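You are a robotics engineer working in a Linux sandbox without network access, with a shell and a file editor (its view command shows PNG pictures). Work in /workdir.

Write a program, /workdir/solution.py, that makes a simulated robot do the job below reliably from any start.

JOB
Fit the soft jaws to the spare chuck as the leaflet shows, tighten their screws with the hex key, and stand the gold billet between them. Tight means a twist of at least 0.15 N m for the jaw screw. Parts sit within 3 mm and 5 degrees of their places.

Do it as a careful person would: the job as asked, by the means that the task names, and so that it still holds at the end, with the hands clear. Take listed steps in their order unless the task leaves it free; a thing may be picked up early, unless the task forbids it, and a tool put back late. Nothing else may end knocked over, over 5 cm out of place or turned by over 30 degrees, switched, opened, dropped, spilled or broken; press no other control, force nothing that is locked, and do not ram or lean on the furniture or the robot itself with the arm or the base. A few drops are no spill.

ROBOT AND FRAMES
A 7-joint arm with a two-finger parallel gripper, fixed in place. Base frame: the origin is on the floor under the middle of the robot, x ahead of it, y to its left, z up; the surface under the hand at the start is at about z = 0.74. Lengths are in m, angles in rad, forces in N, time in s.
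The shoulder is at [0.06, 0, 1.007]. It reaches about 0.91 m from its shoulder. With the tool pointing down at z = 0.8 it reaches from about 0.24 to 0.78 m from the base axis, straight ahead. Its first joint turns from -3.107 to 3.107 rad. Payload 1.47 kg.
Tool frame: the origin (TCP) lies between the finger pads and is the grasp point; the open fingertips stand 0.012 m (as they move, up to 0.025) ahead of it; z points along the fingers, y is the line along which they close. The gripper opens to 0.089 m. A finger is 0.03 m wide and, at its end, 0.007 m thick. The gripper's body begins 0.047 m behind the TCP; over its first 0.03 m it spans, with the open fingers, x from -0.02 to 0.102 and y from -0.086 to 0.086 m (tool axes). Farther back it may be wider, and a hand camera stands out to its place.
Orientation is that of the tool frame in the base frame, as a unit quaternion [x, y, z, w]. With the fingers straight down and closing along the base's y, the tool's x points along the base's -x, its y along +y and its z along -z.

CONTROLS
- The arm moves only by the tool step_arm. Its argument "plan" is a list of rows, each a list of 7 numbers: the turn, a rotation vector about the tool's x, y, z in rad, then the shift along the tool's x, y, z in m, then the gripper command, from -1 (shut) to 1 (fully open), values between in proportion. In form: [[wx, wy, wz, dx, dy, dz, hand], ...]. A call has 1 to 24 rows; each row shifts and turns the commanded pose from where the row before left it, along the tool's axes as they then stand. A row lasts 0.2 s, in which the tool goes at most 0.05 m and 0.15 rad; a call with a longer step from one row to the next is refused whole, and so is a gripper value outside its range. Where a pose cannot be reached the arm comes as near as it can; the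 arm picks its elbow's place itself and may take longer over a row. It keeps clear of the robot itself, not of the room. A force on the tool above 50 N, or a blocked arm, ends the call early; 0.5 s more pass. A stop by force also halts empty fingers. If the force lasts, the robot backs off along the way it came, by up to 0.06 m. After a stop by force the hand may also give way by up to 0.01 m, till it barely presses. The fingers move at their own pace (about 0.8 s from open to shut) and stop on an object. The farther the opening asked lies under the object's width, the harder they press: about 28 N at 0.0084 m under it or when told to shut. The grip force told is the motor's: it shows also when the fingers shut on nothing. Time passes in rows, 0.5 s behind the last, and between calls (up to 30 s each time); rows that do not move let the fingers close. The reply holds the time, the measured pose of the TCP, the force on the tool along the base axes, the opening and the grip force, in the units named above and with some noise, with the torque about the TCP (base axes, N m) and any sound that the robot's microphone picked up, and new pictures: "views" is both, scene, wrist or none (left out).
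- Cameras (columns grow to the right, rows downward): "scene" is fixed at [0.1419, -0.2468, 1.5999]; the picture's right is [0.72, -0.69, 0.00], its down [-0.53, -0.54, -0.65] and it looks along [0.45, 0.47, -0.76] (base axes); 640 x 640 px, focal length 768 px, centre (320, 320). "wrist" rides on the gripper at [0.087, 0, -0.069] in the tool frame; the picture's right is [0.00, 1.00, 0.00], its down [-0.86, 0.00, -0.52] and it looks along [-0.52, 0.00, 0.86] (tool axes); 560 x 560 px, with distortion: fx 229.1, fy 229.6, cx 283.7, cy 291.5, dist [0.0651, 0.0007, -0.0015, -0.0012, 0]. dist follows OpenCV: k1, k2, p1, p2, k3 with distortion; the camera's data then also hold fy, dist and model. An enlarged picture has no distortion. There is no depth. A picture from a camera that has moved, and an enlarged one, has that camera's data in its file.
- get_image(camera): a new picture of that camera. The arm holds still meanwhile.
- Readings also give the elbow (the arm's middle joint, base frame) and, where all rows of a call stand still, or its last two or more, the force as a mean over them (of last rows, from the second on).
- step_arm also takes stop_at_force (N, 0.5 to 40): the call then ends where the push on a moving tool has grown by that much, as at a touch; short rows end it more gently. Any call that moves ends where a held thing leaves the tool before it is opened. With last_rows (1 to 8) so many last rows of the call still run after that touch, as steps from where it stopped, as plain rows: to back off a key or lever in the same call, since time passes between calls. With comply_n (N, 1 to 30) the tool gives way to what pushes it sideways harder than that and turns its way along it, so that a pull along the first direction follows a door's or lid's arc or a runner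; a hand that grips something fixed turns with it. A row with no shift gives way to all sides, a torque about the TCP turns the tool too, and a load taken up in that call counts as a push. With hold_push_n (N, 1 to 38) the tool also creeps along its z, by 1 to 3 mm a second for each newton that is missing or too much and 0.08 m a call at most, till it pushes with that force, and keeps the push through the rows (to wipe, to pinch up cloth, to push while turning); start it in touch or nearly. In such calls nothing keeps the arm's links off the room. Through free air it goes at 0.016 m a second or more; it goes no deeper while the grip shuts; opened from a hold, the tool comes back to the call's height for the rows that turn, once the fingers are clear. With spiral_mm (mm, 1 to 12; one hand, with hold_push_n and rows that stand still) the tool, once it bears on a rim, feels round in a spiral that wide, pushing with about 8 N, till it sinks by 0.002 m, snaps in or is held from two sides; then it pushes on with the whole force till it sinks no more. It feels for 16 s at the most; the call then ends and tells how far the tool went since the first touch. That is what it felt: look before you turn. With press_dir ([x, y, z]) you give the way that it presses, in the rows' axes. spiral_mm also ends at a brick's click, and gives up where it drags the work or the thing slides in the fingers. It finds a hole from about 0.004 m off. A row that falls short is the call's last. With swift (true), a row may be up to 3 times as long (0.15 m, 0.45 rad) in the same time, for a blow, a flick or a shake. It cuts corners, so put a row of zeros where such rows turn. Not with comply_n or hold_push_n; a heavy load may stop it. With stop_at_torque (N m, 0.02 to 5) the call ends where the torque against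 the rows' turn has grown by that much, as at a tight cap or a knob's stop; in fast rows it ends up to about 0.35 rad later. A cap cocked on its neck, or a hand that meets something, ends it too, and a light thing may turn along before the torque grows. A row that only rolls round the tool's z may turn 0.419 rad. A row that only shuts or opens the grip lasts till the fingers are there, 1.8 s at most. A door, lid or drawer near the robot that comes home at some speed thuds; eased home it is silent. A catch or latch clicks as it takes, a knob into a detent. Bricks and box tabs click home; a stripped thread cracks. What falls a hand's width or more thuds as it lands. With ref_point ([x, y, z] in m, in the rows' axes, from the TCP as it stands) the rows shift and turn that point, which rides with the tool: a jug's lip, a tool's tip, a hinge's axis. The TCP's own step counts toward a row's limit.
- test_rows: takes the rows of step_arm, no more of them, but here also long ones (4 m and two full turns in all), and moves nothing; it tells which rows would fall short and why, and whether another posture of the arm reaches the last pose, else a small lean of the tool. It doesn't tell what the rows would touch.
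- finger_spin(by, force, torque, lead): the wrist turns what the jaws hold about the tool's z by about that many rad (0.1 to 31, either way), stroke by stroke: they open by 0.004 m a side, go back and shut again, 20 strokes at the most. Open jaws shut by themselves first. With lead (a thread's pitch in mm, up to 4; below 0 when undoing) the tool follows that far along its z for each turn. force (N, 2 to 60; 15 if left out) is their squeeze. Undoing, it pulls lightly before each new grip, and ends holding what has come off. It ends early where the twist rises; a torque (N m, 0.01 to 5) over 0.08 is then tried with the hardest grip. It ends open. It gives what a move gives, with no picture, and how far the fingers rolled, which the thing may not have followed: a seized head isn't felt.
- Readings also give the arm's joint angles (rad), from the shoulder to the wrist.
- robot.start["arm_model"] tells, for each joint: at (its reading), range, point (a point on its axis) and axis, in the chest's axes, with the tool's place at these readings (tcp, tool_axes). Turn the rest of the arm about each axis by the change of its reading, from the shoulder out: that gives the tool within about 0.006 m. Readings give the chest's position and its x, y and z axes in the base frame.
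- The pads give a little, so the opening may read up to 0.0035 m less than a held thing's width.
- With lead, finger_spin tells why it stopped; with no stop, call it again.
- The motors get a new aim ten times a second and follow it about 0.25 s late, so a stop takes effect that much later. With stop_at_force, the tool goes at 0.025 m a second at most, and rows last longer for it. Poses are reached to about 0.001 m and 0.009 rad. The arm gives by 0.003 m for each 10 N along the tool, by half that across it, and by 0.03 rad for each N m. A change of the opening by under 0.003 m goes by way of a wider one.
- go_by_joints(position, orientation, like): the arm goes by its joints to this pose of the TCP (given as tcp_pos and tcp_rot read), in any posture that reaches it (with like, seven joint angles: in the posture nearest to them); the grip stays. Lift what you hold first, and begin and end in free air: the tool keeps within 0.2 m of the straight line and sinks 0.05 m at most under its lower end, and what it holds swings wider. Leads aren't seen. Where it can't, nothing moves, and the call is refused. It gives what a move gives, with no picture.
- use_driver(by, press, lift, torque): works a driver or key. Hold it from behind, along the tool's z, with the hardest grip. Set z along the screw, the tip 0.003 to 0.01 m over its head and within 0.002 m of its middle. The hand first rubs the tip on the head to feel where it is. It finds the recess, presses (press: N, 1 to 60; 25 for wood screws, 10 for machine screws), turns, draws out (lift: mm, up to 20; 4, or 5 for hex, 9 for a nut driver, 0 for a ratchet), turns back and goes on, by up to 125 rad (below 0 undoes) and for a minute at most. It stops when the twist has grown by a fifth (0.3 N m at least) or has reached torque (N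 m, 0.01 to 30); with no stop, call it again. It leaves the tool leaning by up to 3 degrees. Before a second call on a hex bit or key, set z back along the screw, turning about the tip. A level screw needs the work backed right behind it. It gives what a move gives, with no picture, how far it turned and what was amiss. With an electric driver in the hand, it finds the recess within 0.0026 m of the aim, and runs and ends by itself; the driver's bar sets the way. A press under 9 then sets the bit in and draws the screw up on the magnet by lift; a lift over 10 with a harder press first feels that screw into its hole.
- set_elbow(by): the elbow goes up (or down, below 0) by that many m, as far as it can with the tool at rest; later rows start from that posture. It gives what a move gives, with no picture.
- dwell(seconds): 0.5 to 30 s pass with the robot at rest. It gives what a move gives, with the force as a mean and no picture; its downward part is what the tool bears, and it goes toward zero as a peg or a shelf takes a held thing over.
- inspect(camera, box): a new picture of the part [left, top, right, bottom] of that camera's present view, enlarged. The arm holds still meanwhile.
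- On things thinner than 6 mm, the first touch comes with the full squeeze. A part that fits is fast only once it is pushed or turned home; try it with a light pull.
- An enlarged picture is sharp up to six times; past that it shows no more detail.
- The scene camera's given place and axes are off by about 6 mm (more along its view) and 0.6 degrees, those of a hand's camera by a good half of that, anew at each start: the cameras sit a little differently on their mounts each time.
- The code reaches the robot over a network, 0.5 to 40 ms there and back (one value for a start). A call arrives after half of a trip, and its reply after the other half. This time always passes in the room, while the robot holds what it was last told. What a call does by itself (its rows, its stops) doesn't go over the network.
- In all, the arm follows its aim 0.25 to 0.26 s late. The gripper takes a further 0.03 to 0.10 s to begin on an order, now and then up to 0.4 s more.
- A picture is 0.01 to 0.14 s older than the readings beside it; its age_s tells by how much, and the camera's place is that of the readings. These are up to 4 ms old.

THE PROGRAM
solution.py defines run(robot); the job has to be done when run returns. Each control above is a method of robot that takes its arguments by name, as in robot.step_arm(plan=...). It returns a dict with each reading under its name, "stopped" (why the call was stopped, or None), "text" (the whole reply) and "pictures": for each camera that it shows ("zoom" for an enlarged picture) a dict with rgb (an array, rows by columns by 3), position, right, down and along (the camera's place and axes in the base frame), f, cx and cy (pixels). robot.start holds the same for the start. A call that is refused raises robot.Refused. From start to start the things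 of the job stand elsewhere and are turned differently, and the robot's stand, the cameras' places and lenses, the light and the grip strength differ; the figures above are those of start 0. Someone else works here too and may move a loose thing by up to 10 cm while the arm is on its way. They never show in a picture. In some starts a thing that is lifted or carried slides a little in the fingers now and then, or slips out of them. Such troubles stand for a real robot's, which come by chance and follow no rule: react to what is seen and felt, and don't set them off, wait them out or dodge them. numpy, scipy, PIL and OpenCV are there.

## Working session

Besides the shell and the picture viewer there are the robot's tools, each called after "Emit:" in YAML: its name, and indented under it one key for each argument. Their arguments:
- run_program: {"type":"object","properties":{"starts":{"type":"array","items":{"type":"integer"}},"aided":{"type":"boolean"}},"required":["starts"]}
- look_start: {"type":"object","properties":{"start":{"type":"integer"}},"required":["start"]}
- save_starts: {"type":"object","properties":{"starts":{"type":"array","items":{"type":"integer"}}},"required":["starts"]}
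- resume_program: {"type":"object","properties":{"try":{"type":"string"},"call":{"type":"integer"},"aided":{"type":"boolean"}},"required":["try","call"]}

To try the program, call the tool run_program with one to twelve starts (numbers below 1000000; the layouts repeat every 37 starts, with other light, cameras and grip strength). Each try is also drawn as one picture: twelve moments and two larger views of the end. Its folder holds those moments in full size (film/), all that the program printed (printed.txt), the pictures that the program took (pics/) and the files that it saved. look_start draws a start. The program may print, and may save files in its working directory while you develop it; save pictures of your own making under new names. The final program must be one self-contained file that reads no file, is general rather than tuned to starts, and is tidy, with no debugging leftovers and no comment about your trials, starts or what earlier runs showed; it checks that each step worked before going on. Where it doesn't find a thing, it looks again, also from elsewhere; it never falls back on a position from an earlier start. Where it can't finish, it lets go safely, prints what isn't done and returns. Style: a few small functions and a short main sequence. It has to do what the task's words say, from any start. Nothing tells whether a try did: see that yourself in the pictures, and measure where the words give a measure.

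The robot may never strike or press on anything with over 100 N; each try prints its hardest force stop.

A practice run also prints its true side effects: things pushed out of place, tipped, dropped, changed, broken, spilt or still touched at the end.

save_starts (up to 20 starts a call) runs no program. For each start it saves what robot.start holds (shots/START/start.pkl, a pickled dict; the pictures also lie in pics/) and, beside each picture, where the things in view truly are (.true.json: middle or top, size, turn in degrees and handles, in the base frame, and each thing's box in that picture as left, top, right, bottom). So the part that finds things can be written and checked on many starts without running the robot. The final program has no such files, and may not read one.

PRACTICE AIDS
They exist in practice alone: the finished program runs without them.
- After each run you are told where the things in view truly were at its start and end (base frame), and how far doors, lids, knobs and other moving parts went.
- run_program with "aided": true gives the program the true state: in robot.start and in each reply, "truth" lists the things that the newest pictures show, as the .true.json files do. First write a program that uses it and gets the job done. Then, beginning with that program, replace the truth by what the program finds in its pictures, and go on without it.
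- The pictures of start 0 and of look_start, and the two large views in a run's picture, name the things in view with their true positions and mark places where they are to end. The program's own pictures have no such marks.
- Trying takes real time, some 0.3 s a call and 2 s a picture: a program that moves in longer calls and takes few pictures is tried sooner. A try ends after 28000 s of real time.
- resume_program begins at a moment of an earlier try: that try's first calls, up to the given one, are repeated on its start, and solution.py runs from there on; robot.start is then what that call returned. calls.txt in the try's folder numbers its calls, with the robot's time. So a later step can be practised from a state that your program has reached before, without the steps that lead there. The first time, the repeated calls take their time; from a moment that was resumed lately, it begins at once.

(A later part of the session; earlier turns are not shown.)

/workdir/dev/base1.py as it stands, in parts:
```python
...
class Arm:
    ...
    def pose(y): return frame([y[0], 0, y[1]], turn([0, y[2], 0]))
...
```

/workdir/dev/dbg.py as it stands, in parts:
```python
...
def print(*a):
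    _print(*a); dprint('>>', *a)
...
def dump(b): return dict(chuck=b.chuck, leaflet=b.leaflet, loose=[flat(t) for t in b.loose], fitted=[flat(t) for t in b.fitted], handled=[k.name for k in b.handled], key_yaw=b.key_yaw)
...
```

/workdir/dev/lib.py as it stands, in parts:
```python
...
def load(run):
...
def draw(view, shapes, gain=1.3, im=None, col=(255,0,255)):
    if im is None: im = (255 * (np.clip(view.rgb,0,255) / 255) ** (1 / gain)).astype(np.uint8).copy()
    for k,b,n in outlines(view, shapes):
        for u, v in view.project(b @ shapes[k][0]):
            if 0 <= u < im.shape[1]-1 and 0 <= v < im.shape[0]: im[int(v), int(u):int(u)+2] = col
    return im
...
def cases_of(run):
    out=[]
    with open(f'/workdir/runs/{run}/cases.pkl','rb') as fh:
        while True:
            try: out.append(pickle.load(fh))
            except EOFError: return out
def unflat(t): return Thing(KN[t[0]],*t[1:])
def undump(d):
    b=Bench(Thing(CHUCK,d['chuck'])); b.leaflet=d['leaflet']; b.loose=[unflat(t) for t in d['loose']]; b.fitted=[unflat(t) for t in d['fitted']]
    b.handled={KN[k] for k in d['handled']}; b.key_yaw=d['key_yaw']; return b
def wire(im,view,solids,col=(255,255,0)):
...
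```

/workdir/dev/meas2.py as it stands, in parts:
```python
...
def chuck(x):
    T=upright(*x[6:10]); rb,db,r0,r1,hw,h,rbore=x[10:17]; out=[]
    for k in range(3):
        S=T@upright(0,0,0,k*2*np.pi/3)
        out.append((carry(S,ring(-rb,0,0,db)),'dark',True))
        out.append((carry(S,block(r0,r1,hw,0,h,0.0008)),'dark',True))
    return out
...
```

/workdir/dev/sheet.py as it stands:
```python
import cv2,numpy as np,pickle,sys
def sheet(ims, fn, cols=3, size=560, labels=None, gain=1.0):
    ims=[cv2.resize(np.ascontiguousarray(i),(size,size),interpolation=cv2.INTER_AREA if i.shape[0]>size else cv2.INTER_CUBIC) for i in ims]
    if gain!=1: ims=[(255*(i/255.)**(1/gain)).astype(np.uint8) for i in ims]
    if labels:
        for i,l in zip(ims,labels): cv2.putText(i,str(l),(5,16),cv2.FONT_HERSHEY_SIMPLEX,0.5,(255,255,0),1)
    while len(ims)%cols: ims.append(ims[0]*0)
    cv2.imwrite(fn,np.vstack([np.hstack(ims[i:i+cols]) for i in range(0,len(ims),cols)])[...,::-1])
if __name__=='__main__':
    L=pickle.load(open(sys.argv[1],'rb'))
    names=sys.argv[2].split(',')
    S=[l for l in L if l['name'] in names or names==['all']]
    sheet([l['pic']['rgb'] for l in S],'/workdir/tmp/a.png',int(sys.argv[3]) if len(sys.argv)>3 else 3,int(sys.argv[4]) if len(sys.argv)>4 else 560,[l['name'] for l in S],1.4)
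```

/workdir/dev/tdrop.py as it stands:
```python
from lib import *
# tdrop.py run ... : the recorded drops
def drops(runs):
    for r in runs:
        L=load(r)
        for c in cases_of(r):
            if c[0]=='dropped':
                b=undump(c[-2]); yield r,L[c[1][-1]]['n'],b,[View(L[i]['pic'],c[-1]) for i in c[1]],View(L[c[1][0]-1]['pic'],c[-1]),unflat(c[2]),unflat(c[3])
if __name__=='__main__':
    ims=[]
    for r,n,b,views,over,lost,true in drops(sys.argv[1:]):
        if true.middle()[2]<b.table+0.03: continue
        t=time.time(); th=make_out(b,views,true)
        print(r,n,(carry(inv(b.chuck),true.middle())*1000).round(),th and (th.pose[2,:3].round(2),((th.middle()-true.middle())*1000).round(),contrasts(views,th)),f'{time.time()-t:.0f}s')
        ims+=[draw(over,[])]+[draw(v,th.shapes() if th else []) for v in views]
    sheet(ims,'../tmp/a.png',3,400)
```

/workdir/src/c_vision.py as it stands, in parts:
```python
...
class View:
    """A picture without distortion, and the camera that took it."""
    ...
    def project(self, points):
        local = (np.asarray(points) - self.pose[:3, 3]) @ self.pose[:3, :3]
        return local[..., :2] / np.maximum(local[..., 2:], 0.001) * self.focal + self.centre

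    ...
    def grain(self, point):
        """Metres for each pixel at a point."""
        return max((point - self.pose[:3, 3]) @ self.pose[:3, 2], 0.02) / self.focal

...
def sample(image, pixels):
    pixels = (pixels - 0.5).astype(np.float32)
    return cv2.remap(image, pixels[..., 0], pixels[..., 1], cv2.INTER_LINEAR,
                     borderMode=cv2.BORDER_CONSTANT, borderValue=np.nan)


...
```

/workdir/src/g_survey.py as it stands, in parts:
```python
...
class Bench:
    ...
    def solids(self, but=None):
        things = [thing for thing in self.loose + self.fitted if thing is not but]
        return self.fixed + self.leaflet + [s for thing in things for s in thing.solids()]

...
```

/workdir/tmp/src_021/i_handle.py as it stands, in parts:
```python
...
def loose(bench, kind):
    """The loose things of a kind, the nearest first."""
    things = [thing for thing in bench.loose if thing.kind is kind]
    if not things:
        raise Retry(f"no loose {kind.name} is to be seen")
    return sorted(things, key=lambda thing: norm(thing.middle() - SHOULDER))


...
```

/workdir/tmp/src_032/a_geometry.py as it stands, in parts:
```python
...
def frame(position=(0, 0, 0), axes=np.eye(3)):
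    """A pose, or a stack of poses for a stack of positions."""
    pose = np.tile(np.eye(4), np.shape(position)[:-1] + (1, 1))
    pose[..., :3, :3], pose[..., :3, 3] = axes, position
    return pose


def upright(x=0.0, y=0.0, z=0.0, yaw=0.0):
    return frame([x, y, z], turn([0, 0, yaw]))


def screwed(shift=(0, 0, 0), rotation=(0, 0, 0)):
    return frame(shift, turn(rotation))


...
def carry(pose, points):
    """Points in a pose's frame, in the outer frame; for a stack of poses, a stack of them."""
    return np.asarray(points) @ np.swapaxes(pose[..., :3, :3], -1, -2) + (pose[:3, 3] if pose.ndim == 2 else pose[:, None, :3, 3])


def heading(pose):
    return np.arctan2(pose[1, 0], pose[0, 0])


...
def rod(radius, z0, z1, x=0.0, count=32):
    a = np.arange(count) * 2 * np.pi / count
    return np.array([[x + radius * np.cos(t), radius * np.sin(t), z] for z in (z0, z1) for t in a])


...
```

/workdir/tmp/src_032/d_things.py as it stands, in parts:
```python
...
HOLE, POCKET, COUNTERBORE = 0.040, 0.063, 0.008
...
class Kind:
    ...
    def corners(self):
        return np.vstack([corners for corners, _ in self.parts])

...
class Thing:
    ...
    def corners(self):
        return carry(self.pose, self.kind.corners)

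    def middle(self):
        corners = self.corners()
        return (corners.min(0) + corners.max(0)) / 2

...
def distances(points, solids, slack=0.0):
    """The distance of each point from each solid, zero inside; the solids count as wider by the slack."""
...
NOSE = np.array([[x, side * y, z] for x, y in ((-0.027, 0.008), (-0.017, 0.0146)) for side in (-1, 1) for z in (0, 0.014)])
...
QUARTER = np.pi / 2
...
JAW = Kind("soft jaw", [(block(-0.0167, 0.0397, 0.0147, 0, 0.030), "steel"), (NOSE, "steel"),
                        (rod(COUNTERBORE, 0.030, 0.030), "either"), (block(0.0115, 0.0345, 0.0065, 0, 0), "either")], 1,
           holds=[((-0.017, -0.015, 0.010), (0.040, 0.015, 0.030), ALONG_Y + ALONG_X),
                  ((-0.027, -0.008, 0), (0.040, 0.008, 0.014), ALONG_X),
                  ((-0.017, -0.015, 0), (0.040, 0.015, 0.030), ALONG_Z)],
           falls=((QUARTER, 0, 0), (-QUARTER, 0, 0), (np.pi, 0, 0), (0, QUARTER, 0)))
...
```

Emit:
run_program:
  starts: [3,4,5,6,7,8,10,12,13,16,20,29]
  aided: true

```text
start 3: the program ran to its end; ended at 228 s after 156 calls; force stops 0; side effects: none; picture: runs/034_start3/film.png
truly, at the start (base frame, m): brass drive key middle [0.504, 0.186, 0.749], turned -40.0 degrees; soft jaw middle [0.735, 0.214, 0.755], turned 10.0 degrees; brass drive key middle [0.466, 0.228, 0.749], turned -1.0 degrees; soft jaw middle [0.718, 0.323, 0.755], turned 11.0 degrees; brass drive key middle [0.652, 0.284, 0.749], turned 29.0 degrees; soft jaw middle [0.641, 0.405, 0.755], turned -179.0 degrees; anodized setting billet middle [0.726, -0.112, 0.77], turned 40.0 degrees; jaw screw middle [0.494, -0.105, 0.767], turned -62.0 degrees; jaw screw middle [0.515, -0.145, 0.767], turned -62.0 degrees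; jaw screw middle [0.537, -0.186, 0.767], turned -62.0 degrees
truly, at the end (base frame, m): brass drive key middle [0.608, 0.125, 0.821], turned 120.0 degrees; soft jaw middle [0.798, 0.213, 0.755], turned 10.0 degrees; brass drive key middle [0.608, 0.016, 0.821], turned 60.0 degrees; soft jaw middle [0.718, 0.323, 0.755], turned 11.0 degrees; brass drive key middle [0.703, 0.07, 0.821], turned 0.0 degrees; soft jaw middle [0.676, 0.259, 0.755], turned 73.0 degrees; anodized setting billet middle [0.726, -0.112, 0.77], turned 40.0 degrees; jaw screw middle [0.494, -0.105, 0.767], turned -62.0 degrees; jaw screw middle [0.515, -0.145, 0.767], turned -62.0 degrees; leaflet middle [0.965, 0.15, 0.873], turned -95.0 degrees; red-handled hex key middle [0.721, -0.207, 0.804], turned -113.0 degrees; key holder middle [0.721, -0.207, 0.76], turned -113.0 degrees; screw rack middle [0.515, -0.145, 0.754], turned -62.0 degrees
soft jaw []

start 4: the program ran to its end; ended at 266 s after 174 calls; force stops 0; side effects: none; picture: runs/034_start4/film.png
truly, at the start (base frame, m): brass drive key middle [0.447, 0.225, 0.749], turned -35.0 degrees; soft jaw middle [0.667, 0.331, 0.755], turned 17.0 degrees; brass drive key middle [0.477, 0.331, 0.749], turned -13.0 degrees; soft jaw middle [0.684, 0.407, 0.755], turned -23.0 degrees; brass drive key middle [0.602, 0.463, 0.749], turned 39.0 degrees; soft jaw middle [0.612, 0.522, 0.755], turned 149.0 degrees; anodized setting billet middle [0.719, -0.041, 0.77], turned -103.0 degrees; jaw screw middle [0.495, 0.092, 0.767], turned -72.0 degrees; jaw screw middle [0.509, 0.048, 0.767], turned -72.0 degrees; jaw screw middle [0.523, 0.004, 0.767], turned -72.0 degrees; screw rack middle [0.509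, 0.048, 0.754], turned -72.0 degrees
truly, at the end (base frame, m): brass drive key middle [0.608, 0.116, 0.821], turned 60.0 degrees; soft jaw middle [0.687, 0.171, 0.835], turned 0.0 degrees; soft jaw middle [0.637, 0.159, 0.83], turned 109.0 degrees; brass drive key middle [0.608, 0.225, 0.821], turned -60.0 degrees; soft jaw middle [0.612, 0.522, 0.755], turned 149.0 degrees; anodized setting billet middle [0.719, -0.041, 0.77], turned -103.0 degrees; jaw screw middle [0.495, 0.092, 0.767], turned -72.0 degrees; jaw screw middle [0.509, 0.048, 0.767], turned -72.0 degrees; jaw screw middle [0.523, 0.004, 0.767], turned -72.0 degrees; screw rack middle [0.509, 0.048, 0.754], turned -72.0 degrees; leaflet middle [0.875, 0.115, 0.873], turned -88.0 degrees
soft jaw [array([ -3., -11.,  24.])]

start 5: the program ran to its end; ended at 235 s after 156 calls; force stops 0; side effects: none; picture: runs/034_start5/film.png
truly, at the start (base frame, m): brass drive key middle [0.362, -0.387, 0.749], turned 25.0 degrees; soft jaw middle [0.375, -0.644, 0.755], turned -121.0 degrees; brass drive key middle [0.496, -0.546, 0.749], turned -101.0 degrees; soft jaw middle [0.462, -0.628, 0.755], turned 95.0 degrees; brass drive key middle [0.438, -0.432, 0.749], turned -49.0 degrees; soft jaw middle [0.516, -0.638, 0.755], turned -95.0 degrees; anodized setting billet middle [0.037, -0.642, 0.77], turned 140.0 degrees; jaw screw middle [0.121, -0.384, 0.767], turned 171.0 degrees; jaw screw middle [0.076, -0.377, 0.767], turned 171.0 degrees; jaw screw middle [0.031, -0.37, 0.767], turned 171.0 degrees; red-handled hex key middle [-0.093, -0.66, 0.804], turned -172.0 degrees; key holder middle [-0.093, -0.66, 0.76], turned -172.0 degrees; screw rack middle [0.076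, -0.377, 0.754], turned 171.0 degrees
truly, at the end (base frame, m): brass drive key middle [0.275, -0.509, 0.821], turned -150.0 degrees; soft jaw middle [0.22, -0.546, 0.819], turned -81.0 degrees; brass drive key middle [0.166, -0.509, 0.821], turned -30.0 degrees; soft jaw middle [0.462, -0.628, 0.755], turned 95.0 degrees; brass drive key middle [0.22, -0.603, 0.821], turned -90.0 degrees; soft jaw middle [0.516, -0.638, 0.755], turned -95.0 degrees; anodized setting billet middle [0.037, -0.642, 0.77], turned 140.0 degrees; jaw screw middle [0.121, -0.384, 0.767], turned 171.0 degrees; jaw screw middle [0.076, -0.377, 0.767], turned 171.0 degrees; jaw screw middle [0.031, -0.37, 0.767], turned 171.0 degrees; screw rack middle [0.076, -0.377, 0.754], turned 171.0 degrees; leaflet middle [0.239, -0.854, 0.873], turned 170.0 degrees
soft jaw [array([ 6., -0., 13.])]

start 6: the program ran to its end; ended at 280 s after 198 calls; force stops 0; side effects: none; picture: runs/034_start6/film.png
truly, at the start (base frame, m): brass drive key middle [0.442, 0.21, 0.749], turned -114.0 degrees; soft jaw middle [0.579, 0.197, 0.755], turned -89.0 degrees; brass drive key middle [0.574, 0.292, 0.749], turned 28.0 degrees; soft jaw middle [0.668, 0.172, 0.755], turned 21.0 degrees; brass drive key middle [0.532, 0.24, 0.749], turned 24.0 degrees; soft jaw middle [0.596, 0.35, 0.755], turned -179.0 degrees; anodized setting billet middle [0.649, -0.216, 0.77], turned -46.0 degrees; jaw screw middle [0.569, -0.155, 0.767], turned -93.0 degrees; jaw screw middle [0.567, -0.201, 0.767], turned -93.0 degrees; jaw screw middle [0.565, -0.247, 0.767], turned -93.0 degrees; leaflet middle [0.833, 0.007, 0.873], turned -88.0 degrees; screw rack middle [0.567, -0.201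, 0.754], turned -93.0 degrees
truly, at the end (base frame, m): brass drive key middle [0.558, 0.075, 0.821], turned 121.0 degrees; soft jaw middle [0.624, 0.073, 0.821], turned -104.0 degrees; brass drive key middle [0.653, 0.02, 0.821], turned 0.0 degrees; soft jaw middle [0.668, 0.172, 0.755], turned 21.0 degrees; soft jaw middle [0.567, -0.021, 0.835], turned -120.0 degrees; anodized setting billet middle [0.649, -0.216, 0.77], turned -46.0 degrees; jaw screw middle [0.569, -0.155, 0.767], turned -93.0 degrees; jaw screw middle [0.567, -0.201, 0.767], turned -93.0 degrees; jaw screw middle [0.565, -0.247, 0.767], turned -93.0 degrees; leaflet middle [0.833, 0.007, 0.873], turned -88.0 degrees; screw rack middle [0.567, -0.201, 0.754], turned -93.0 degrees
soft jaw [array([33., 53., 15.])]

start 7: the program ran to its end; ended at 242 s after 157 calls; force stops 0; side effects: none; picture: runs/034_start7/film.png
truly, at the start (base frame, m): brass drive key middle [0.403, -0.364, 0.749], turned -112.0 degrees; soft jaw middle [0.443, -0.581, 0.755], turned -67.0 degrees; brass drive key middle [0.518, -0.516, 0.749], turned -93.0 degrees; soft jaw middle [0.484, -0.703, 0.755], turned -105.0 degrees; brass drive key middle [0.502, -0.572, 0.749], turned 41.0 degrees; soft jaw middle [0.597, -0.492, 0.755], turned -108.0 degrees; anodized setting billet middle [0.042, -0.573, 0.77], turned 157.0 degrees; jaw screw middle [0.097, -0.372, 0.767], turned -152.0 degrees; jaw screw middle [0.056, -0.394, 0.767], turned -152.0 degrees; jaw screw middle [0.016, -0.416, 0.767], turned -152.0 degrees
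truly, at the end (base frame, m): brass drive key middle [0.216, -0.508, 0.821], turned -30.0 degrees; soft jaw middle [0.271, -0.526, 0.826], turned -106.0 degrees; brass drive key middle [0.27, -0.603, 0.821], turned -90.0 degrees; soft jaw middle [0.484, -0.703, 0.755], turned -105.0 degrees; brass drive key middle [0.325, -0.508, 0.821], turned 30.0 degrees; soft jaw middle [0.597, -0.492, 0.755], turned -108.0 degrees; anodized setting billet middle [0.042, -0.573, 0.77], turned 157.0 degrees; jaw screw middle [0.097, -0.372, 0.767], turned -152.0 degrees; jaw screw middle [0.056, -0.394, 0.767], turned -152.0 degrees; jaw screw middle [0.016, -0.416, 0.767], turned -152.0 degrees; leaflet middle [0.217, -0.782, 0.873], turned 165.0 degrees; screw rack middle [0.056, -0.394, 0.754], turned -152.0 degrees
soft jaw [array([-14.,   1.,  21.])]

start 8: the program ran to its end; ended at 244 s after 164 calls; force stops 0; side effects: none; picture: runs/034_start8/film.png
truly, at the start (base frame, m): brass drive key middle [0.469, -0.5, 0.749], turned -109.0 degrees; soft jaw middle [0.443, -0.555, 0.755], turned -171.0 degrees; brass drive key middle [0.461, -0.451, 0.749], turned -60.0 degrees; soft jaw middle [0.519, -0.591, 0.755], turned -82.0 degrees; brass drive key middle [0.464, -0.392, 0.749], turned -120.0 degrees; soft jaw middle [0.607, -0.629, 0.755], turned -65.0 degrees; anodized setting billet middle [0.089, -0.571, 0.77], turned 58.0 degrees; jaw screw middle [0.162, -0.394, 0.767], turned -151.0 degrees; jaw screw middle [0.122, -0.416, 0.767], turned -151.0 degrees; jaw screw middle [0.082, -0.438, 0.767], turned -151.0 degrees; screw rack middle [0.122, -0.416, 0.754], turned -151.0 degrees; leaflet middle [0.284, -0.754, 0.873], turned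 -177.0 degrees
truly, at the end (base frame, m): brass drive key middle [0.216, -0.509, 0.821], turned -30.0 degrees; soft jaw middle [0.241, -0.555, 0.827], turned 20.0 degrees; brass drive key middle [0.27, -0.603, 0.821], turned -90.0 degrees; soft jaw middle [0.519, -0.591, 0.755], turned -82.0 degrees; brass drive key middle [0.324, -0.508, 0.821], turned -150.0 degrees; soft jaw middle [0.607, -0.629, 0.755], turned -65.0 degrees; anodized setting billet middle [0.089, -0.571, 0.77], turned 58.0 degrees; jaw screw middle [0.162, -0.394, 0.767], turned -151.0 degrees; jaw screw middle [0.122, -0.416, 0.767], turned -151.0 degrees; jaw screw middle [0.082, -0.438, 0.767], turned -151.0 degrees; leaflet middle [0.284, -0.754, 0.873], turned -177.0 degrees; screw rack middle [0.122, -0.416, 0.754], turned -151.0 degrees
soft jaw [array([ 15., -29.,  21.])]

start 10: the program ran to its end; ended at 246 s after 175 calls; force stops 0; side effects: none; picture: runs/034_start10/film.png
truly, at the start (base frame, m): brass drive key middle [0.52, 0.324, 0.749], turned 15.0 degrees; soft jaw middle [0.599, 0.337, 0.755], turned -91.0 degrees; brass drive key middle [0.532, 0.407, 0.749], turned 56.0 degrees; soft jaw middle [0.616, 0.412, 0.755], turned 2.0 degrees; brass drive key middle [0.435, 0.476, 0.749], turned 26.0 degrees; soft jaw middle [0.702, 0.408, 0.755], turned -122.0 degrees; anodized setting billet middle [0.632, -0.046, 0.77], turned -98.0 degrees; jaw screw middle [0.441, 0.099, 0.767], turned -102.0 degrees; jaw screw middle [0.431, 0.054, 0.767], turned -102.0 degrees; jaw screw middle [0.421, 0.009, 0.767], turned -102.0 degrees
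truly, at the end (base frame, m): brass drive key middle [0.559, 0.115, 0.821], turned 60.0 degrees; soft jaw middle [0.599, 0.337, 0.755], turned -91.0 degrees; brass drive key middle [0.653, 0.17, 0.821], turned 0.0 degrees; soft jaw middle [0.59, 0.18, 0.826], turned 58.0 degrees; brass drive key middle [0.558, 0.224, 0.821], turned -60.0 degrees; soft jaw middle [0.702, 0.408, 0.755], turned -122.0 degrees; anodized setting billet middle [0.632, -0.046, 0.77], turned -98.0 degrees; jaw screw middle [0.441, 0.099, 0.767], turned -102.0 degrees; jaw screw middle [0.431, 0.054, 0.767], turned -102.0 degrees; jaw screw middle [0.421, 0.009, 0.767], turned -102.0 degrees; screw rack middle [0.431, 0.054, 0.754], turned -102.0 degrees; leaflet middle [0.858, 0.127, 0.873], turned -107.0 degrees
soft jaw [array([-0.,  9., 20.])]

start 12: the program ran to its end; ended at 382 s after 292 calls; force stops 0; side effects: none; picture: runs/034_start12/film.png
truly, at the start (base frame, m): brass drive key middle [0.506, 0.426, 0.749], turned -36.0 degrees; soft jaw middle [0.635, 0.38, 0.755], turned 26.0 degrees; brass drive key middle [0.494, 0.465, 0.749], turned -123.0 degrees; soft jaw middle [0.628, 0.465, 0.755], turned -11.0 degrees; brass drive key middle [0.458, 0.513, 0.749], turned 38.0 degrees; soft jaw middle [0.651, 0.576, 0.755], turned 23.0 degrees; anodized setting billet middle [0.722, -0.002, 0.77], turned 87.0 degrees; jaw screw middle [0.461, 0.037, 0.767], turned -108.0 degrees; jaw screw middle [0.447, -0.007, 0.767], turned -108.0 degrees; jaw screw middle [0.433, -0.05, 0.767], turned -108.0 degrees
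truly, at the end (base frame, m): soft jaw middle [0.637, 0.221, 0.835], turned -2.0 degrees; soft jaw middle [0.567, 0.26, 0.835], turned 122.0 degrees; brass drive key middle [0.558, 0.166, 0.821], turned 60.0 degrees; soft jaw middle [0.598, 0.195, 0.832], turned -39.0 degrees; anodized setting billet middle [0.722, -0.002, 0.77], turned 87.0 degrees; jaw screw middle [0.461, 0.037, 0.767], turned -108.0 degrees; jaw screw middle [0.447, -0.007, 0.767], turned -108.0 degrees; jaw screw middle [0.433, -0.05, 0.767], turned -108.0 degrees; leaflet middle [0.815, 0.266, 0.873], turned -91.0 degrees; screw rack middle [0.447, -0.006, 0.754], turned -108.0 degrees
soft jaw [array([  8., -25.,  26.])]

start 13: the program ran to its end; ended at 293 s after 197 calls; force stops 0; side effects: none; picture: runs/034_start13/film.png
truly, at the start (base frame, m): brass drive key middle [0.535, 0.339, 0.749], turned -6.0 degrees; soft jaw middle [0.678, 0.353, 0.755], turned 11.0 degrees; brass drive key middle [0.607, 0.391, 0.749], turned -32.0 degrees; soft jaw middle [0.695, 0.423, 0.755], turned -13.0 degrees; brass drive key middle [0.487, 0.357, 0.749], turned 28.0 degrees; soft jaw middle [0.616, 0.527, 0.755], turned -27.0 degrees; anodized setting billet middle [0.691, -0.003, 0.77], turned -53.0 degrees; jaw screw middle [0.526, 0.022, 0.767], turned -115.0 degrees; jaw screw middle [0.506, -0.02, 0.767], turned -115.0 degrees; jaw screw middle [0.487, -0.062, 0.767], turned -115.0 degrees; screw rack middle [0.506, -0.02, 0.754], turned -115.0 degrees; red-handled hex key middle [0.688, -0.112, 0.804], turned -75.0 degrees
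truly, at the end (base frame, m): brass drive key middle [0.608, 0.116, 0.821], turned 61.0 degrees; soft jaw middle [0.687, 0.17, 0.835], turned 0.0 degrees; soft jaw middle [0.617, 0.211, 0.835], turned 120.0 degrees; soft jaw middle [0.597, 0.163, 0.83], turned 161.0 degrees; anodized setting billet middle [0.691, -0.003, 0.77], turned -53.0 degrees; jaw screw middle [0.526, 0.022, 0.767], turned -115.0 degrees; jaw screw middle [0.506, -0.02, 0.767], turned -115.0 degrees; jaw screw middle [0.487, -0.062, 0.767], turned -115.0 degrees; screw rack middle [0.506, -0.02, 0.754], turned -115.0 degrees; leaflet middle [0.908, 0.277, 0.873], turned -104.0 degrees; red-handled hex key middle [0.688, -0.112, 0.804], turned -75.0 degrees
soft jaw [array([-43.,  -7.,  24.])]

start 16: the program ran to its end; ended at 237 s after 161 calls; force stops 0; side effects: none; picture: runs/034_start16/film.png
truly, at the start (base frame, m): brass drive key middle [0.423, 0.084, 0.749], turned -32.0 degrees; soft jaw middle [0.615, 0.183, 0.755], turned 10.0 degrees; brass drive key middle [0.442, 0.174, 0.749], turned 35.0 degrees; soft jaw middle [0.706, 0.135, 0.755], turned 142.0 degrees; brass drive key middle [0.598, 0.257, 0.749], turned 45.0 degrees; soft jaw middle [0.695, 0.32, 0.755], turned -108.0 degrees; anodized setting billet middle [0.69, -0.225, 0.77], turned 78.0 degrees; jaw screw middle [0.446, -0.146, 0.767], turned -83.0 degrees; jaw screw middle [0.451, -0.191, 0.767], turned -83.0 degrees; jaw screw middle [0.457, -0.237, 0.767], turned -83.0 degrees; screw rack middle [0.451, -0.191, 0.754], turned -83.0 degrees; red-handled hex key middle [0.667, -0.333, 0.804], turned -126.0 degrees
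truly, at the end (base frame, m): brass drive key middle [0.558, 0.074, 0.821], turned -60.0 degrees; soft jaw middle [0.595, 0.029, 0.823], turned 49.0 degrees; brass drive key middle [0.558, -0.034, 0.821], turned 61.0 degrees; soft jaw middle [0.706, 0.135, 0.755], turned 142.0 degrees; brass drive key middle [0.653, 0.02, 0.821], turned 0.0 degrees; soft jaw middle [0.695, 0.32, 0.755], turned -108.0 degrees; anodized setting billet middle [0.69, -0.225, 0.77], turned 78.0 degrees; jaw screw middle [0.446, -0.146, 0.767], turned -83.0 degrees; jaw screw middle [0.451, -0.191, 0.767], turned -83.0 degrees; jaw screw middle [0.457, -0.237, 0.767], turned -83.0 degrees; leaflet middle [0.902, 0.055, 0.873], turned -81.0 degrees; screw rack middle [0.451, -0.191, 0.754], turned -83.0 degrees
soft jaw [array([ 5.,  8., 17.])]

start 20: the program ran to its end; ended at 304 s after 214 calls; force stops 0; side effects: none; picture: runs/034_start20/film.png
truly, at the start (base frame, m): brass drive key middle [0.49, 0.337, 0.749], turned -134.0 degrees; soft jaw middle [0.639, 0.33, 0.755], turned 30.0 degrees; brass drive key middle [0.449, 0.398, 0.749], turned 132.0 degrees; soft jaw middle [0.627, 0.418, 0.755], turned -32.0 degrees; brass drive key middle [0.489, 0.394, 0.749], turned 118.0 degrees; soft jaw middle [0.719, 0.526, 0.755], turned 50.0 degrees; anodized setting billet middle [0.738, -0.037, 0.77], turned -114.0 degrees; jaw screw middle [0.647, 0.002, 0.767], turned -87.0 degrees; jaw screw middle [0.65, -0.044, 0.767], turned -87.0 degrees; jaw screw middle [0.652, -0.09, 0.767], turned -87.0 degrees
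truly, at the end (base frame, m): soft jaw middle [0.637, 0.171, 0.835], turned -2.0 degrees; brass drive key middle [0.558, 0.224, 0.821], turned -60.0 degrees; soft jaw middle [0.587, 0.157, 0.83], turned 99.0 degrees; brass drive key middle [0.558, 0.116, 0.821], turned 61.0 degrees; soft jaw middle [0.719, 0.526, 0.755], turned 50.0 degrees; anodized setting billet middle [0.738, -0.037, 0.77], turned -114.0 degrees; jaw screw middle [0.647, 0.002, 0.767], turned -87.0 degrees; jaw screw middle [0.65, -0.044, 0.767], turned -87.0 degrees; jaw screw middle [0.652, -0.09, 0.767], turned -87.0 degrees; leaflet middle [0.862, 0.243, 0.873], turned -74.0 degrees; screw rack middle [0.65, -0.044, 0.754], turned -87.0 degrees
soft jaw [array([ -3., -14.,  24.])]

start 29: the program ran to its end; ended at 308 s after 217 calls; force stops 0; side effects: none; picture: runs/034_start29/film.png
truly, at the start (base frame, m): brass drive key middle [0.426, 0.365, 0.749], turned -24.0 degrees; soft jaw middle [0.607, 0.385, 0.755], turned -2.0 degrees; brass drive key middle [0.6, 0.452, 0.749], turned -123.0 degrees; soft jaw middle [0.706, 0.447, 0.755], turned -30.0 degrees; brass drive key middle [0.541, 0.486, 0.749], turned 25.0 degrees; soft jaw middle [0.495, 0.589, 0.755], turned 18.0 degrees; anodized setting billet middle [0.704, 0.039, 0.77], turned -118.0 degrees; jaw screw middle [0.521, 0.028, 0.767], turned -71.0 degrees; jaw screw middle [0.536, -0.016, 0.767], turned -71.0 degrees; jaw screw middle [0.551, -0.059, 0.767], turned -71.0 degrees
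truly, at the end (base frame, m): soft jaw middle [0.637, 0.221, 0.835], turned 0.0 degrees; brass drive key middle [0.559, 0.166, 0.821], turned -120.0 degrees; soft jaw middle [0.621, 0.213, 0.865], turned 179.0 degrees; soft jaw middle [0.567, 0.261, 0.835], turned 120.0 degrees; anodized setting billet middle [0.704, 0.039, 0.77], turned -118.0 degrees; jaw screw middle [0.521, 0.028, 0.767], turned -71.0 degrees; jaw screw middle [0.536, -0.016, 0.767], turned -71.0 degrees; jaw screw middle [0.551, -0.059, 0.767], turned -71.0 degrees; leaflet middle [0.886, 0.256, 0.873], turned -99.0 degrees; screw rack middle [0.536, -0.016, 0.754], turned -71.0 degrees
soft jaw [array([31., -7., 59.])]
```

```bash
cd /workdir/dev; python3 - <<'E'
from tdrop import *
cases=[];ims=[]
runs=[f'034_start{s}' for s in (4,5,6,7,8,10,12,13,16,20,29)]+['033_start24','033_start25','033_start26','033_start27']
for r in runs:
    L=load(r)
    for c in cases_of(r):
        if c[0]=='dropped':
            true=unflat(c[3]); b=undump(c[-2])
            if true.middle()[2]<b.table+0.03: continue
            p=carry(true.pose,[.0063,0,.015]); T=min([t for i in [c[1][0]-1]+c[1] for t in L[i]['truth'] if t['name']=='soft jaw'],key=lambda t:norm(p-t['centre']))
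            cases.append((r,c[-2],[L[i]['pic'] for i in [c[1][0]-1]+c[1]],c[-1],T)); print(r,T['tilt'],T['yaw'],end='; ')
            if r[:3]=='034': ims+=[draw(View(L[i]['pic']),[]) for i in c[1]]
pickle.dump(cases,open('../tmp/leaning.pkl','wb')); print(T)
sheet(ims,'../tmp/a.png',6,213)
E
```

```text
034_start4 27 109.0; 034_start5 50 -81.0; 034_start6 90 -104.0; 034_start7 43 -106.0; 034_start8 52 20.0; 034_start10 63 58.0; 034_start12 22 -39.0; 034_start13 16 161.0; 034_start16 36 49.0; 034_start20 74 99.0; 034_start29 0 179.0; 033_start24 0 -165.0; 033_start25 41 149.0; 033_start26 49 -118.0; 033_start27 0 31.0; {'name': 'soft jaw', 'centre': [0.369, -0.512, 0.845], 'size': [0.067, 0.03, 0.03], 'yaw': 31.0, 'tilt': 0, 'foot_top_z': [0.83, 0.86]}
```

View /workdir/tmp/a.png

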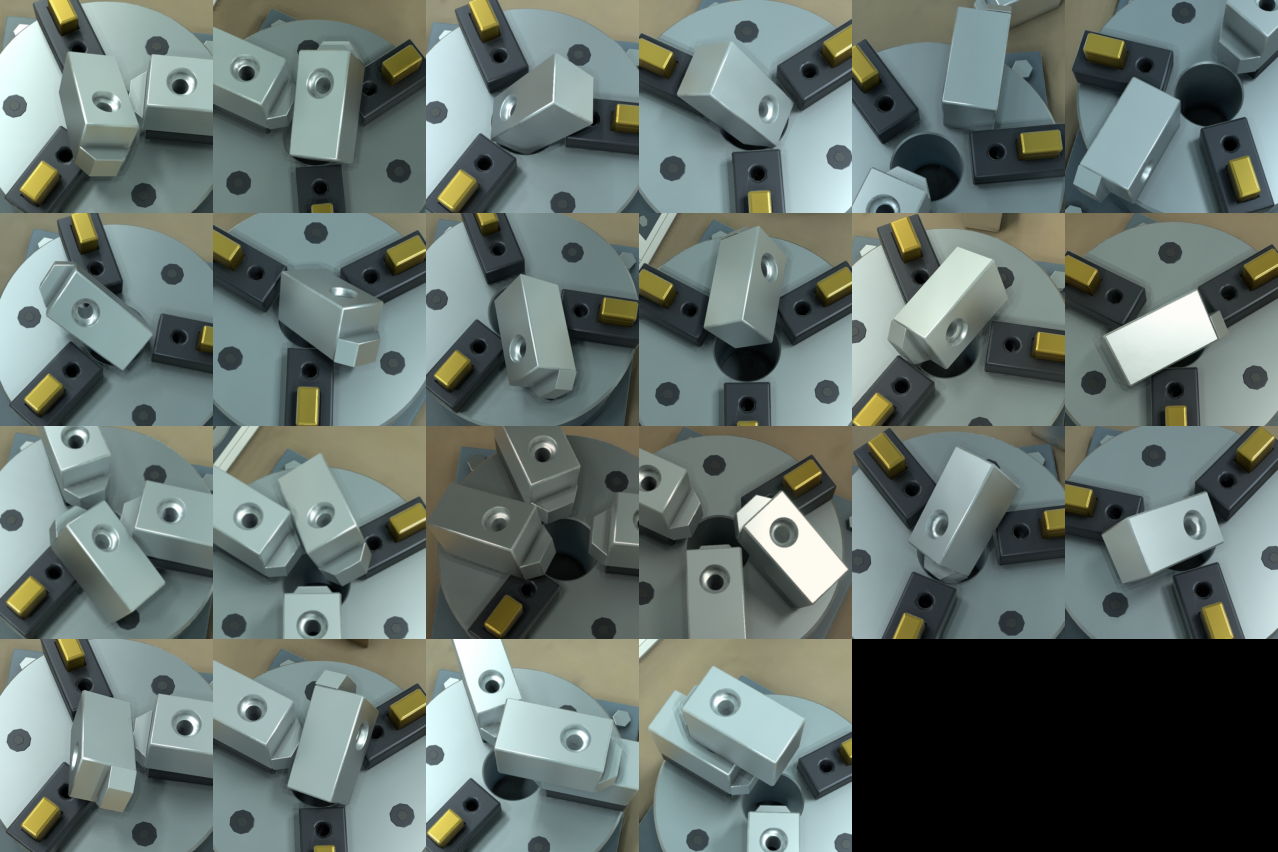

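```bash
cd /workdir/dev; cat > wire.py <<'E'
def creases(corners):
    """Bits of a convex part's edges: middle, extent and the normals of the faces on either side."""
    hull = ConvexHull(corners)
    for face, k in np.argwhere(hull.neighbors > np.arange(len(hull.neighbors))[:, None]):
        normals = hull.equations[[face, hull.neighbors[face, k]], :3]
        a, b = corners[np.delete(hull.simplices[face], k)]
        count = int(norm(b - a) / SP) + 1 if normals[0] @ normals[1] < 0.9 else 0
        yield from ((a + (s + 0.5) * (b - a) / count, (b - a) / count, *normals) for s in range(count))


def edge_field(view, smear):
    """The edges in a picture, faint or strong, as doubled directions that are smeared by so many pixels."""
    across, down = (cv2.Sobel(np.log(view.rgb + 12), -1, *order) for order in ((1, 0), (0, 1)))
    field = np.dstack([(down ** 2 - across ** 2).sum(2), -2 * (across * down).sum(2)])
    field = np.nan_to_num(field / (norm(field, axis=2, keepdims=True) + G0))
    return cv2.GaussianBlur(field, (0, 0), smear) * smear


def alignment(view, field, wires, poses):
    """For each pose, the length in pixels of those wires in sight that lie along edges."""
    middle, extent, *normals = (wires[:, k] @ poses[:, :3, :3].transpose(0, 2, 1) for k in range(4))
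    middle = middle + poses[:, None, :3, 3]
    facing = np.maximum(*[((view.pose[:3, 3] - middle) * normal).sum(2) for normal in normals]) > 0
    pixels = view.project(middle)
    x, y = (view.project(middle + extent) - pixels).transpose(2, 0, 1)
    agreed = (np.nan_to_num(sample(field, pixels)) * np.dstack([x * x - y * y, 2 * x * y])).sum(2) / (np.hypot(x, y) + 1e-6)
    return (agreed * facing).sum(1)
E
cat > tlean.py <<'E'
from lib import *
SP=0.012; G0=0.01; N=30000; ROUNDS=6; KEEP=100; KIDS=60; SM0=0.004
for a in sys.argv[1:]:
    if '=' in a: exec(a)
exec(open('wire.py').read())
def trace(bench,views):
    chance=np.random.default_rng(SEED if 'SEED' in globals() else 0)
    core=JAW.parts[0][0].mean(0)
    ring=rod(COUNTERBORE,0.03,0.03,count=8)[:9]
    body=np.array([*creases(JAW.parts[0][0]-core)])
    wires=np.array([*body,*creases(NOSE-core),*[(a-core,np.cross([0,0,.8],a*[1,1,0]),[0,0,1],[0,0,1]) for a in ring[:8]]])
    spots=carry(bench.chuck,chance.uniform([-.075,-.075,0],[.075,.075,.08],(N*ROUNDS*4,3)))
    room=distances(spots,bench.solids()).min(1); spots=spots[(room>0.008)&(room<0.022)][:N*ROUNDS]
    poses=frame(spots,Rotation.random(len(spots),random_state=chance).as_matrix())
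    twins=screwed(np.zeros((8,3)),[(Rotation.from_rotvec([k*QUARTER,0,0])*Rotation.from_rotvec([0,0,e*np.pi])).as_rotvec() for k in range(4) for e in (0,1)])
    for i,scale in enumerate(np.geomspace(1,0.1,14)):
        smear=max(SM0*scale,0.0005)
        fields=[edge_field(v,smear/v.grain(bench.chuck[:3,3])) for v in views]
        W=body if i<5 else wires
        score=np.concatenate([sum(alignment(v,f,W,p)*v.grain(bench.chuck[:3,3]) for v,f in zip(views,fields)) for p in np.array_split(poses,len(poses)//10000+1)])
        score[distances(poses[:,:3,3],bench.solids()).min(1)<0.008]=-9
        order=np.argsort(-score); keep=[]
        K=int(KEEP*(4 if i==0 else max(scale,.2)))
        cells=np.c_[poses[order,:3,3]/(0.012*scale),np.abs(poses[order,:3,0])/(0.4*scale)].round()
        keep=order[np.sort(np.unique(cells,axis=0,return_index=True)[1])[:K]]
        best=poses[keep]; top=score[keep]
        kids=np.repeat(best,KIDS,0); n=len(kids)
        kids=kids@screwed(chance.normal(0,0.004*scale,(n,3)),chance.normal(0,0.15*scale,(n,3)))
        poses=np.r_[best,kids,(best[:,None]@twins).reshape(-1,4,4)]
    return Thing(JAW,best[0]@frame(-core)),top[0]
cases=pickle.load(open('../tmp/leaning.pkl','rb')); ims=[]
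for r,d,pics,mount,T in cases:
    b=undump(d); views=[View(p,mount) for p in pics[1:]]; t=time.time()
    th,s=trace(b,views); e=(carry(th.pose,[.0063,0,.015])-T['centre'])*1000
    print(r[4:],f"{s:.3f} err {norm(e):.1f} tilt {np.degrees(np.arccos(th.pose[2,2])):.0f}/{T['tilt']} yaw {np.degrees(heading(th.pose)):.0f}/{T['yaw']:.0f} {time.time()-t:.0f}s",'<<<' if norm(e)>3 else '',flush=True)
    ims+=[wire(draw(v,[]),v,list(th.solids())[:2]) for v in views]
sheet(ims,'../tmp/a.png',6,213)
E
python3 tlean.py
```

```text
start4 1.368 err 0.7 tilt 27/27 yaw 109/109 19s 
start5 1.171 err 9.9 tilt 130/50 yaw 100/-81 19s <<<
start6 1.229 err 1.4 tilt 92/90 yaw -104/-104 22s 
start7 1.355 err 1.3 tilt 42/43 yaw -106/-106 24s 
start8 1.182 err 1.3 tilt 53/52 yaw 20/20 24s 
start10 1.112 err 0.3 tilt 61/63 yaw 58/58 27s 
start12 1.414 err 1.2 tilt 23/22 yaw -39/-39 18s 
start13 1.307 err 0.8 tilt 15/16 yaw 161/161 18s 
start16 1.165 err 1.4 tilt 34/36 yaw 48/49 18s 
start20 1.198 err 0.2 tilt 74/74 yaw 99/99 27s 
start29 1.339 err 0.9 tilt 0/0 yaw 179/179 27s 
start24 1.381 err 1.2 tilt 5/0 yaw -164/-165 19s 
start25 1.226 err 0.4 tilt 42/41 yaw 150/149 22s 
start26 1.297 err 0.6 tilt 48/49 yaw -118/-118 18s 
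start27 1.432 err 0.7 tilt 1/0 yaw 32/31 15s 
```

```bash
cd /workdir/dev; ls -la wire.py tlean.py ../tmp/leaning.pkl; (python3 tlean.py N=10000 SEED=1 > /tmp/o1 & python3 tlean.py N=10000 SEED=2 G0=0.03 > /tmp/o2; wait); paste <(cut -c1-62 /tmp/o1) <(cut -d' ' -f2- /tmp/o2)
```

```text
-rw-r--r-- 1 agent agent 42400145 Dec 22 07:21 ../tmp/leaning.pkl
-rw-r--r-- 1 agent agent     2509 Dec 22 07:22 tlean.py
-rw-r--r-- 1 agent agent     1664 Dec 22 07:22 wire.py
start4 1.350 err 0.8 tilt 27/27 yaw 109/109 11s 	1.281 err 1.1 tilt 27/27 yaw 109/109 11s 
start5 1.200 err 10.1 tilt 130/50 yaw 100/-81 11s <<<	1.131 err 9.9 tilt 130/50 yaw 99/-81 10s <<<
start6 1.245 err 1.4 tilt 91/90 yaw -104/-104 11s 	1.154 err 1.3 tilt 92/90 yaw -104/-104 11s 
start7 1.351 err 1.3 tilt 42/43 yaw -106/-106 10s 	1.263 err 1.2 tilt 43/43 yaw -106/-106 11s 
start8 1.200 err 1.1 tilt 52/52 yaw 20/20 10s 	1.122 err 1.1 tilt 53/52 yaw 20/20 11s 
start10 1.131 err 0.8 tilt 61/63 yaw 58/58 11s 	1.049 err 0.6 tilt 60/63 yaw 58/58 10s 
start12 1.407 err 1.1 tilt 22/22 yaw -39/-39 11s 	1.302 err 1.3 tilt 23/22 yaw -39/-39 11s 
start13 1.317 err 0.6 tilt 16/16 yaw 161/161 12s 	1.257 err 0.8 tilt 16/16 yaw 161/161 12s 
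start16 1.153 err 9.8 tilt 146/36 yaw -131/49 13s <<<	1.128 err 1.0 tilt 35/36 yaw 48/49 13s 
start20 1.185 err 0.3 tilt 75/74 yaw 99/99 13s 	1.135 err 0.3 tilt 74/74 yaw 99/99 12s 
start29 1.319 err 0.8 tilt 1/0 yaw 179/179 13s 	1.240 err 0.8 tilt 1/0 yaw 180/179 13s 
start24 1.373 err 1.3 tilt 6/0 yaw -164/-165 12s 	1.291 err 1.3 tilt 5/0 yaw -164/-165 12s 
start25 1.240 err 0.5 tilt 41/41 yaw 149/149 12s 	1.184 err 0.4 tilt 41/41 yaw 149/149 12s 
start26 1.298 err 0.7 tilt 48/49 yaw -118/-118 12s 	1.226 err 0.7 tilt 48/49 yaw -119/-118 12s 
start27 1.425 err 0.8 tilt 1/0 yaw 31/31 12s 	1.378 err 0.5 tilt 1/0 yaw 32/31 12s 
```

```bash
cd /workdir/dev; cat > ../src/e_edges.py <<'E'
# ---------------------------------------------------------------- steel on steel

def creases(corners):
    """Bits of a convex part's edges: middle, extent and the normals of the faces on either side."""
    hull = ConvexHull(corners)
    for face, k in np.argwhere(hull.neighbors > np.arange(len(hull.neighbors))[:, None]):
        normals = hull.equations[[face, hull.neighbors[face, k]], :3]
        a, b = corners[np.delete(hull.simplices[face], k)]
        count = round(norm(b - a) / 0.012 + 0.4) if normals[0] @ normals[1] < 0.9 else 0
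        yield from ((a + (s + 0.5) * (b - a) / count, (b - a) / count, *normals) for s in range(count))


def edge_field(view, smear):
    """The edges in a picture, faint or strong, as doubled directions that are smeared by so many pixels."""
    across, down = (cv2.Sobel(np.log(view.rgb + 12), -1, *order) for order in ((1, 0), (0, 1)))
    field = np.dstack([(down ** 2 - across ** 2).sum(2), -2 * (across * down).sum(2)])
    return cv2.GaussianBlur(np.nan_to_num(field / (norm(field, axis=2, keepdims=True) + 0.02)), (0, 0), smear) * smear


def alignment(view, wires, poses, smear):
    """For each pose, how much of the wires in sight lies along edges of the picture."""
    grain, scores = view.grain(poses[0, :3, 3]), []
    field = edge_field(view, max(smear / grain, 2))
    for some in np.array_split(poses, len(poses) // 5000 + 1):
        middle, extent, *normals = (wires[:, k] @ some[:, :3, :3].transpose(0, 2, 1) for k in range(4))
        middle = middle + some[:, None, :3, 3]
        facing = np.maximum(*[((view.pose[:3, 3] - middle) * normal).sum(2) for normal in normals]) > 0
        pixels = view.project(middle)
        x, y = (view.project(middle + extent) - pixels).transpose(2, 0, 1)
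        agreed = (np.nan_to_num(sample(field, pixels)) * np.dstack([x * x - y * y, 2 * x * y])).sum(2)
        scores.append((agreed * facing / (np.hypot(x, y) + 1e-6)).sum(1) * grain)
    return np.concatenate(scores)


def trace_jaw(bench, views):
    """The best match of a soft jaw that leans any way on the chuck, bred from chance poses, and its alignment."""
    def possible(poses):
        room = distances(poses[:, :3, 3], bench.solids()).min(1)
        return poses[(room > 0.008) & (room < 0.025)]

    chance, core = np.random.default_rng(0), JAW.parts[0][0].mean(0)
    wires = np.array([bit for part in (JAW.parts[0][0], NOSE, rod(COUNTERBORE, 0.0299, 0.03, count=8)) for bit in creases(part - core)])
    twins = np.array([screwed(rotation=[k * QUARTER, 0, 0]) @ upright(yaw=yaw) for k in range(4) for yaw in (0, np.pi)])
    spots = carry(bench.chuck, chance.uniform([-0.075, -0.075, 0], [0.075, 0.075, 0.07], (250000, 3)))
    poses = possible(frame(spots, Rotation.random(len(spots), chance).as_matrix()))
    for scale in np.geomspace(1, 0.1, 14):
        scores = np.mean([alignment(view, wires, poses, 0.004 * scale) for view in views], 0)
        poses = poses[np.argsort(-scores)]
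        cells = np.round(np.c_[poses[:, :3, 3] / 0.012, np.abs(poses[:, :3, 0]) / 0.4] / scale)
        best = poses[np.sort(np.unique(cells, axis=0, return_index=True)[1])[:int(20 + 200 * scale ** 2)], None]
        changes = chance.normal(0, scale * np.array([0.004] * 3 + [0.15] * 3), (60, 6))
        poses = possible((best @ np.r_[twins, screwed(changes[:, :3], changes[:, 3:])]).reshape(-1, 4, 4))
    return Thing(JAW, best[0, 0] @ frame(-core)), scores.max()


E
cat > tlean.py <<'E'
from lib import *
SCALE=1; NEG=0
for a in sys.argv[1:]: exec(a)
def small(p):
    p=dict(p); p['rgb']=cv2.resize(p['rgb'],None,fx=SCALE,fy=SCALE,interpolation=cv2.INTER_AREA)
    for k in ('f','cx','cy'): p[k]=p[k]*SCALE
    return p
for r,d,pics,mount,T in pickle.load(open('../tmp/leaning.pkl','rb')):
    b=undump(d); views=[View(small(p),mount) for p in pics[1:]]; t=time.time()
    th,s=trace_jaw(b,views); e=(carry(th.pose,[.0063,0,.015])-T['centre'])*1000; dt=time.time()-t
    b.loose.append(th); s2=trace_jaw(b,views)[1] if NEG else 0
    print(r[9:],f"{s:.2f} neg {s2:.2f} err {norm(e):.1f} tilt {np.degrees(np.arccos(th.pose[2,2])):.0f}/{T['tilt']} {dt:.0f}s",'<<<' if norm(e)>3 else '',flush=True)
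print(pics[1]['rgb'].shape,views[0].grain(th.middle()))
E
(python3 tlean.py NEG=1 > /tmp/o1 & python3 tlean.py SCALE=0.6 NEG=1 > /tmp/o2; wait); paste /tmp/o1 /tmp/o2
```

```text
4 0.60 neg 0.36 err 0.9 tilt 27/27 16s 	4 0.60 neg 0.35 err 0.9 tilt 27/27 14s 
5 0.51 neg 0.31 err 10.1 tilt 130/50 14s <<<	5 0.50 neg 0.32 err 0.7 tilt 49/50 12s 
6 0.32 neg 0.28 err 54.5 tilt 97/90 14s <<<	6 0.55 neg 0.32 err 1.3 tilt 92/90 14s 
7 0.61 neg 0.30 err 1.1 tilt 41/43 13s 	7 0.60 neg 0.32 err 1.5 tilt 41/43 13s 
8 0.54 neg 0.29 err 1.3 tilt 52/52 14s 	8 0.54 neg 0.28 err 1.2 tilt 53/52 13s 
10 0.50 neg 0.26 err 0.6 tilt 61/63 14s 	10 0.57 neg 0.29 err 0.4 tilt 62/63 12s 
12 0.63 neg 0.29 err 1.2 tilt 22/22 15s 	12 0.61 neg 0.31 err 1.5 tilt 23/22 14s 
13 0.59 neg 0.31 err 1.1 tilt 15/16 15s 	13 0.60 neg 0.28 err 0.8 tilt 16/16 14s 
16 0.51 neg 0.31 err 1.2 tilt 35/36 15s 	16 0.54 neg 0.31 err 1.4 tilt 34/36 14s 
20 0.53 neg 0.27 err 0.5 tilt 74/74 15s 	20 0.53 neg 0.29 err 0.3 tilt 74/74 14s 
29 0.57 neg 0.29 err 1.0 tilt 1/0 16s 	29 0.55 neg 0.30 err 0.8 tilt 1/0 14s 
24 0.64 neg 0.39 err 1.0 tilt 4/0 14s 	24 0.66 neg 0.41 err 1.0 tilt 4/0 13s 
25 0.56 neg 0.34 err 0.5 tilt 41/41 16s 	25 0.57 neg 0.36 err 0.2 tilt 41/41 13s 
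26 0.58 neg 0.29 err 0.7 tilt 48/49 15s 	26 0.59 neg 0.30 err 0.8 tilt 48/49 14s 
27 0.65 neg 0.36 err 0.7 tilt 0/0 15s 	27 0.66 neg 0.37 err 0.8 tilt 0/0 16s 
(560, 560, 3) 0.00023861035443600693	(560, 560, 3) 0.00039818397843903246
```

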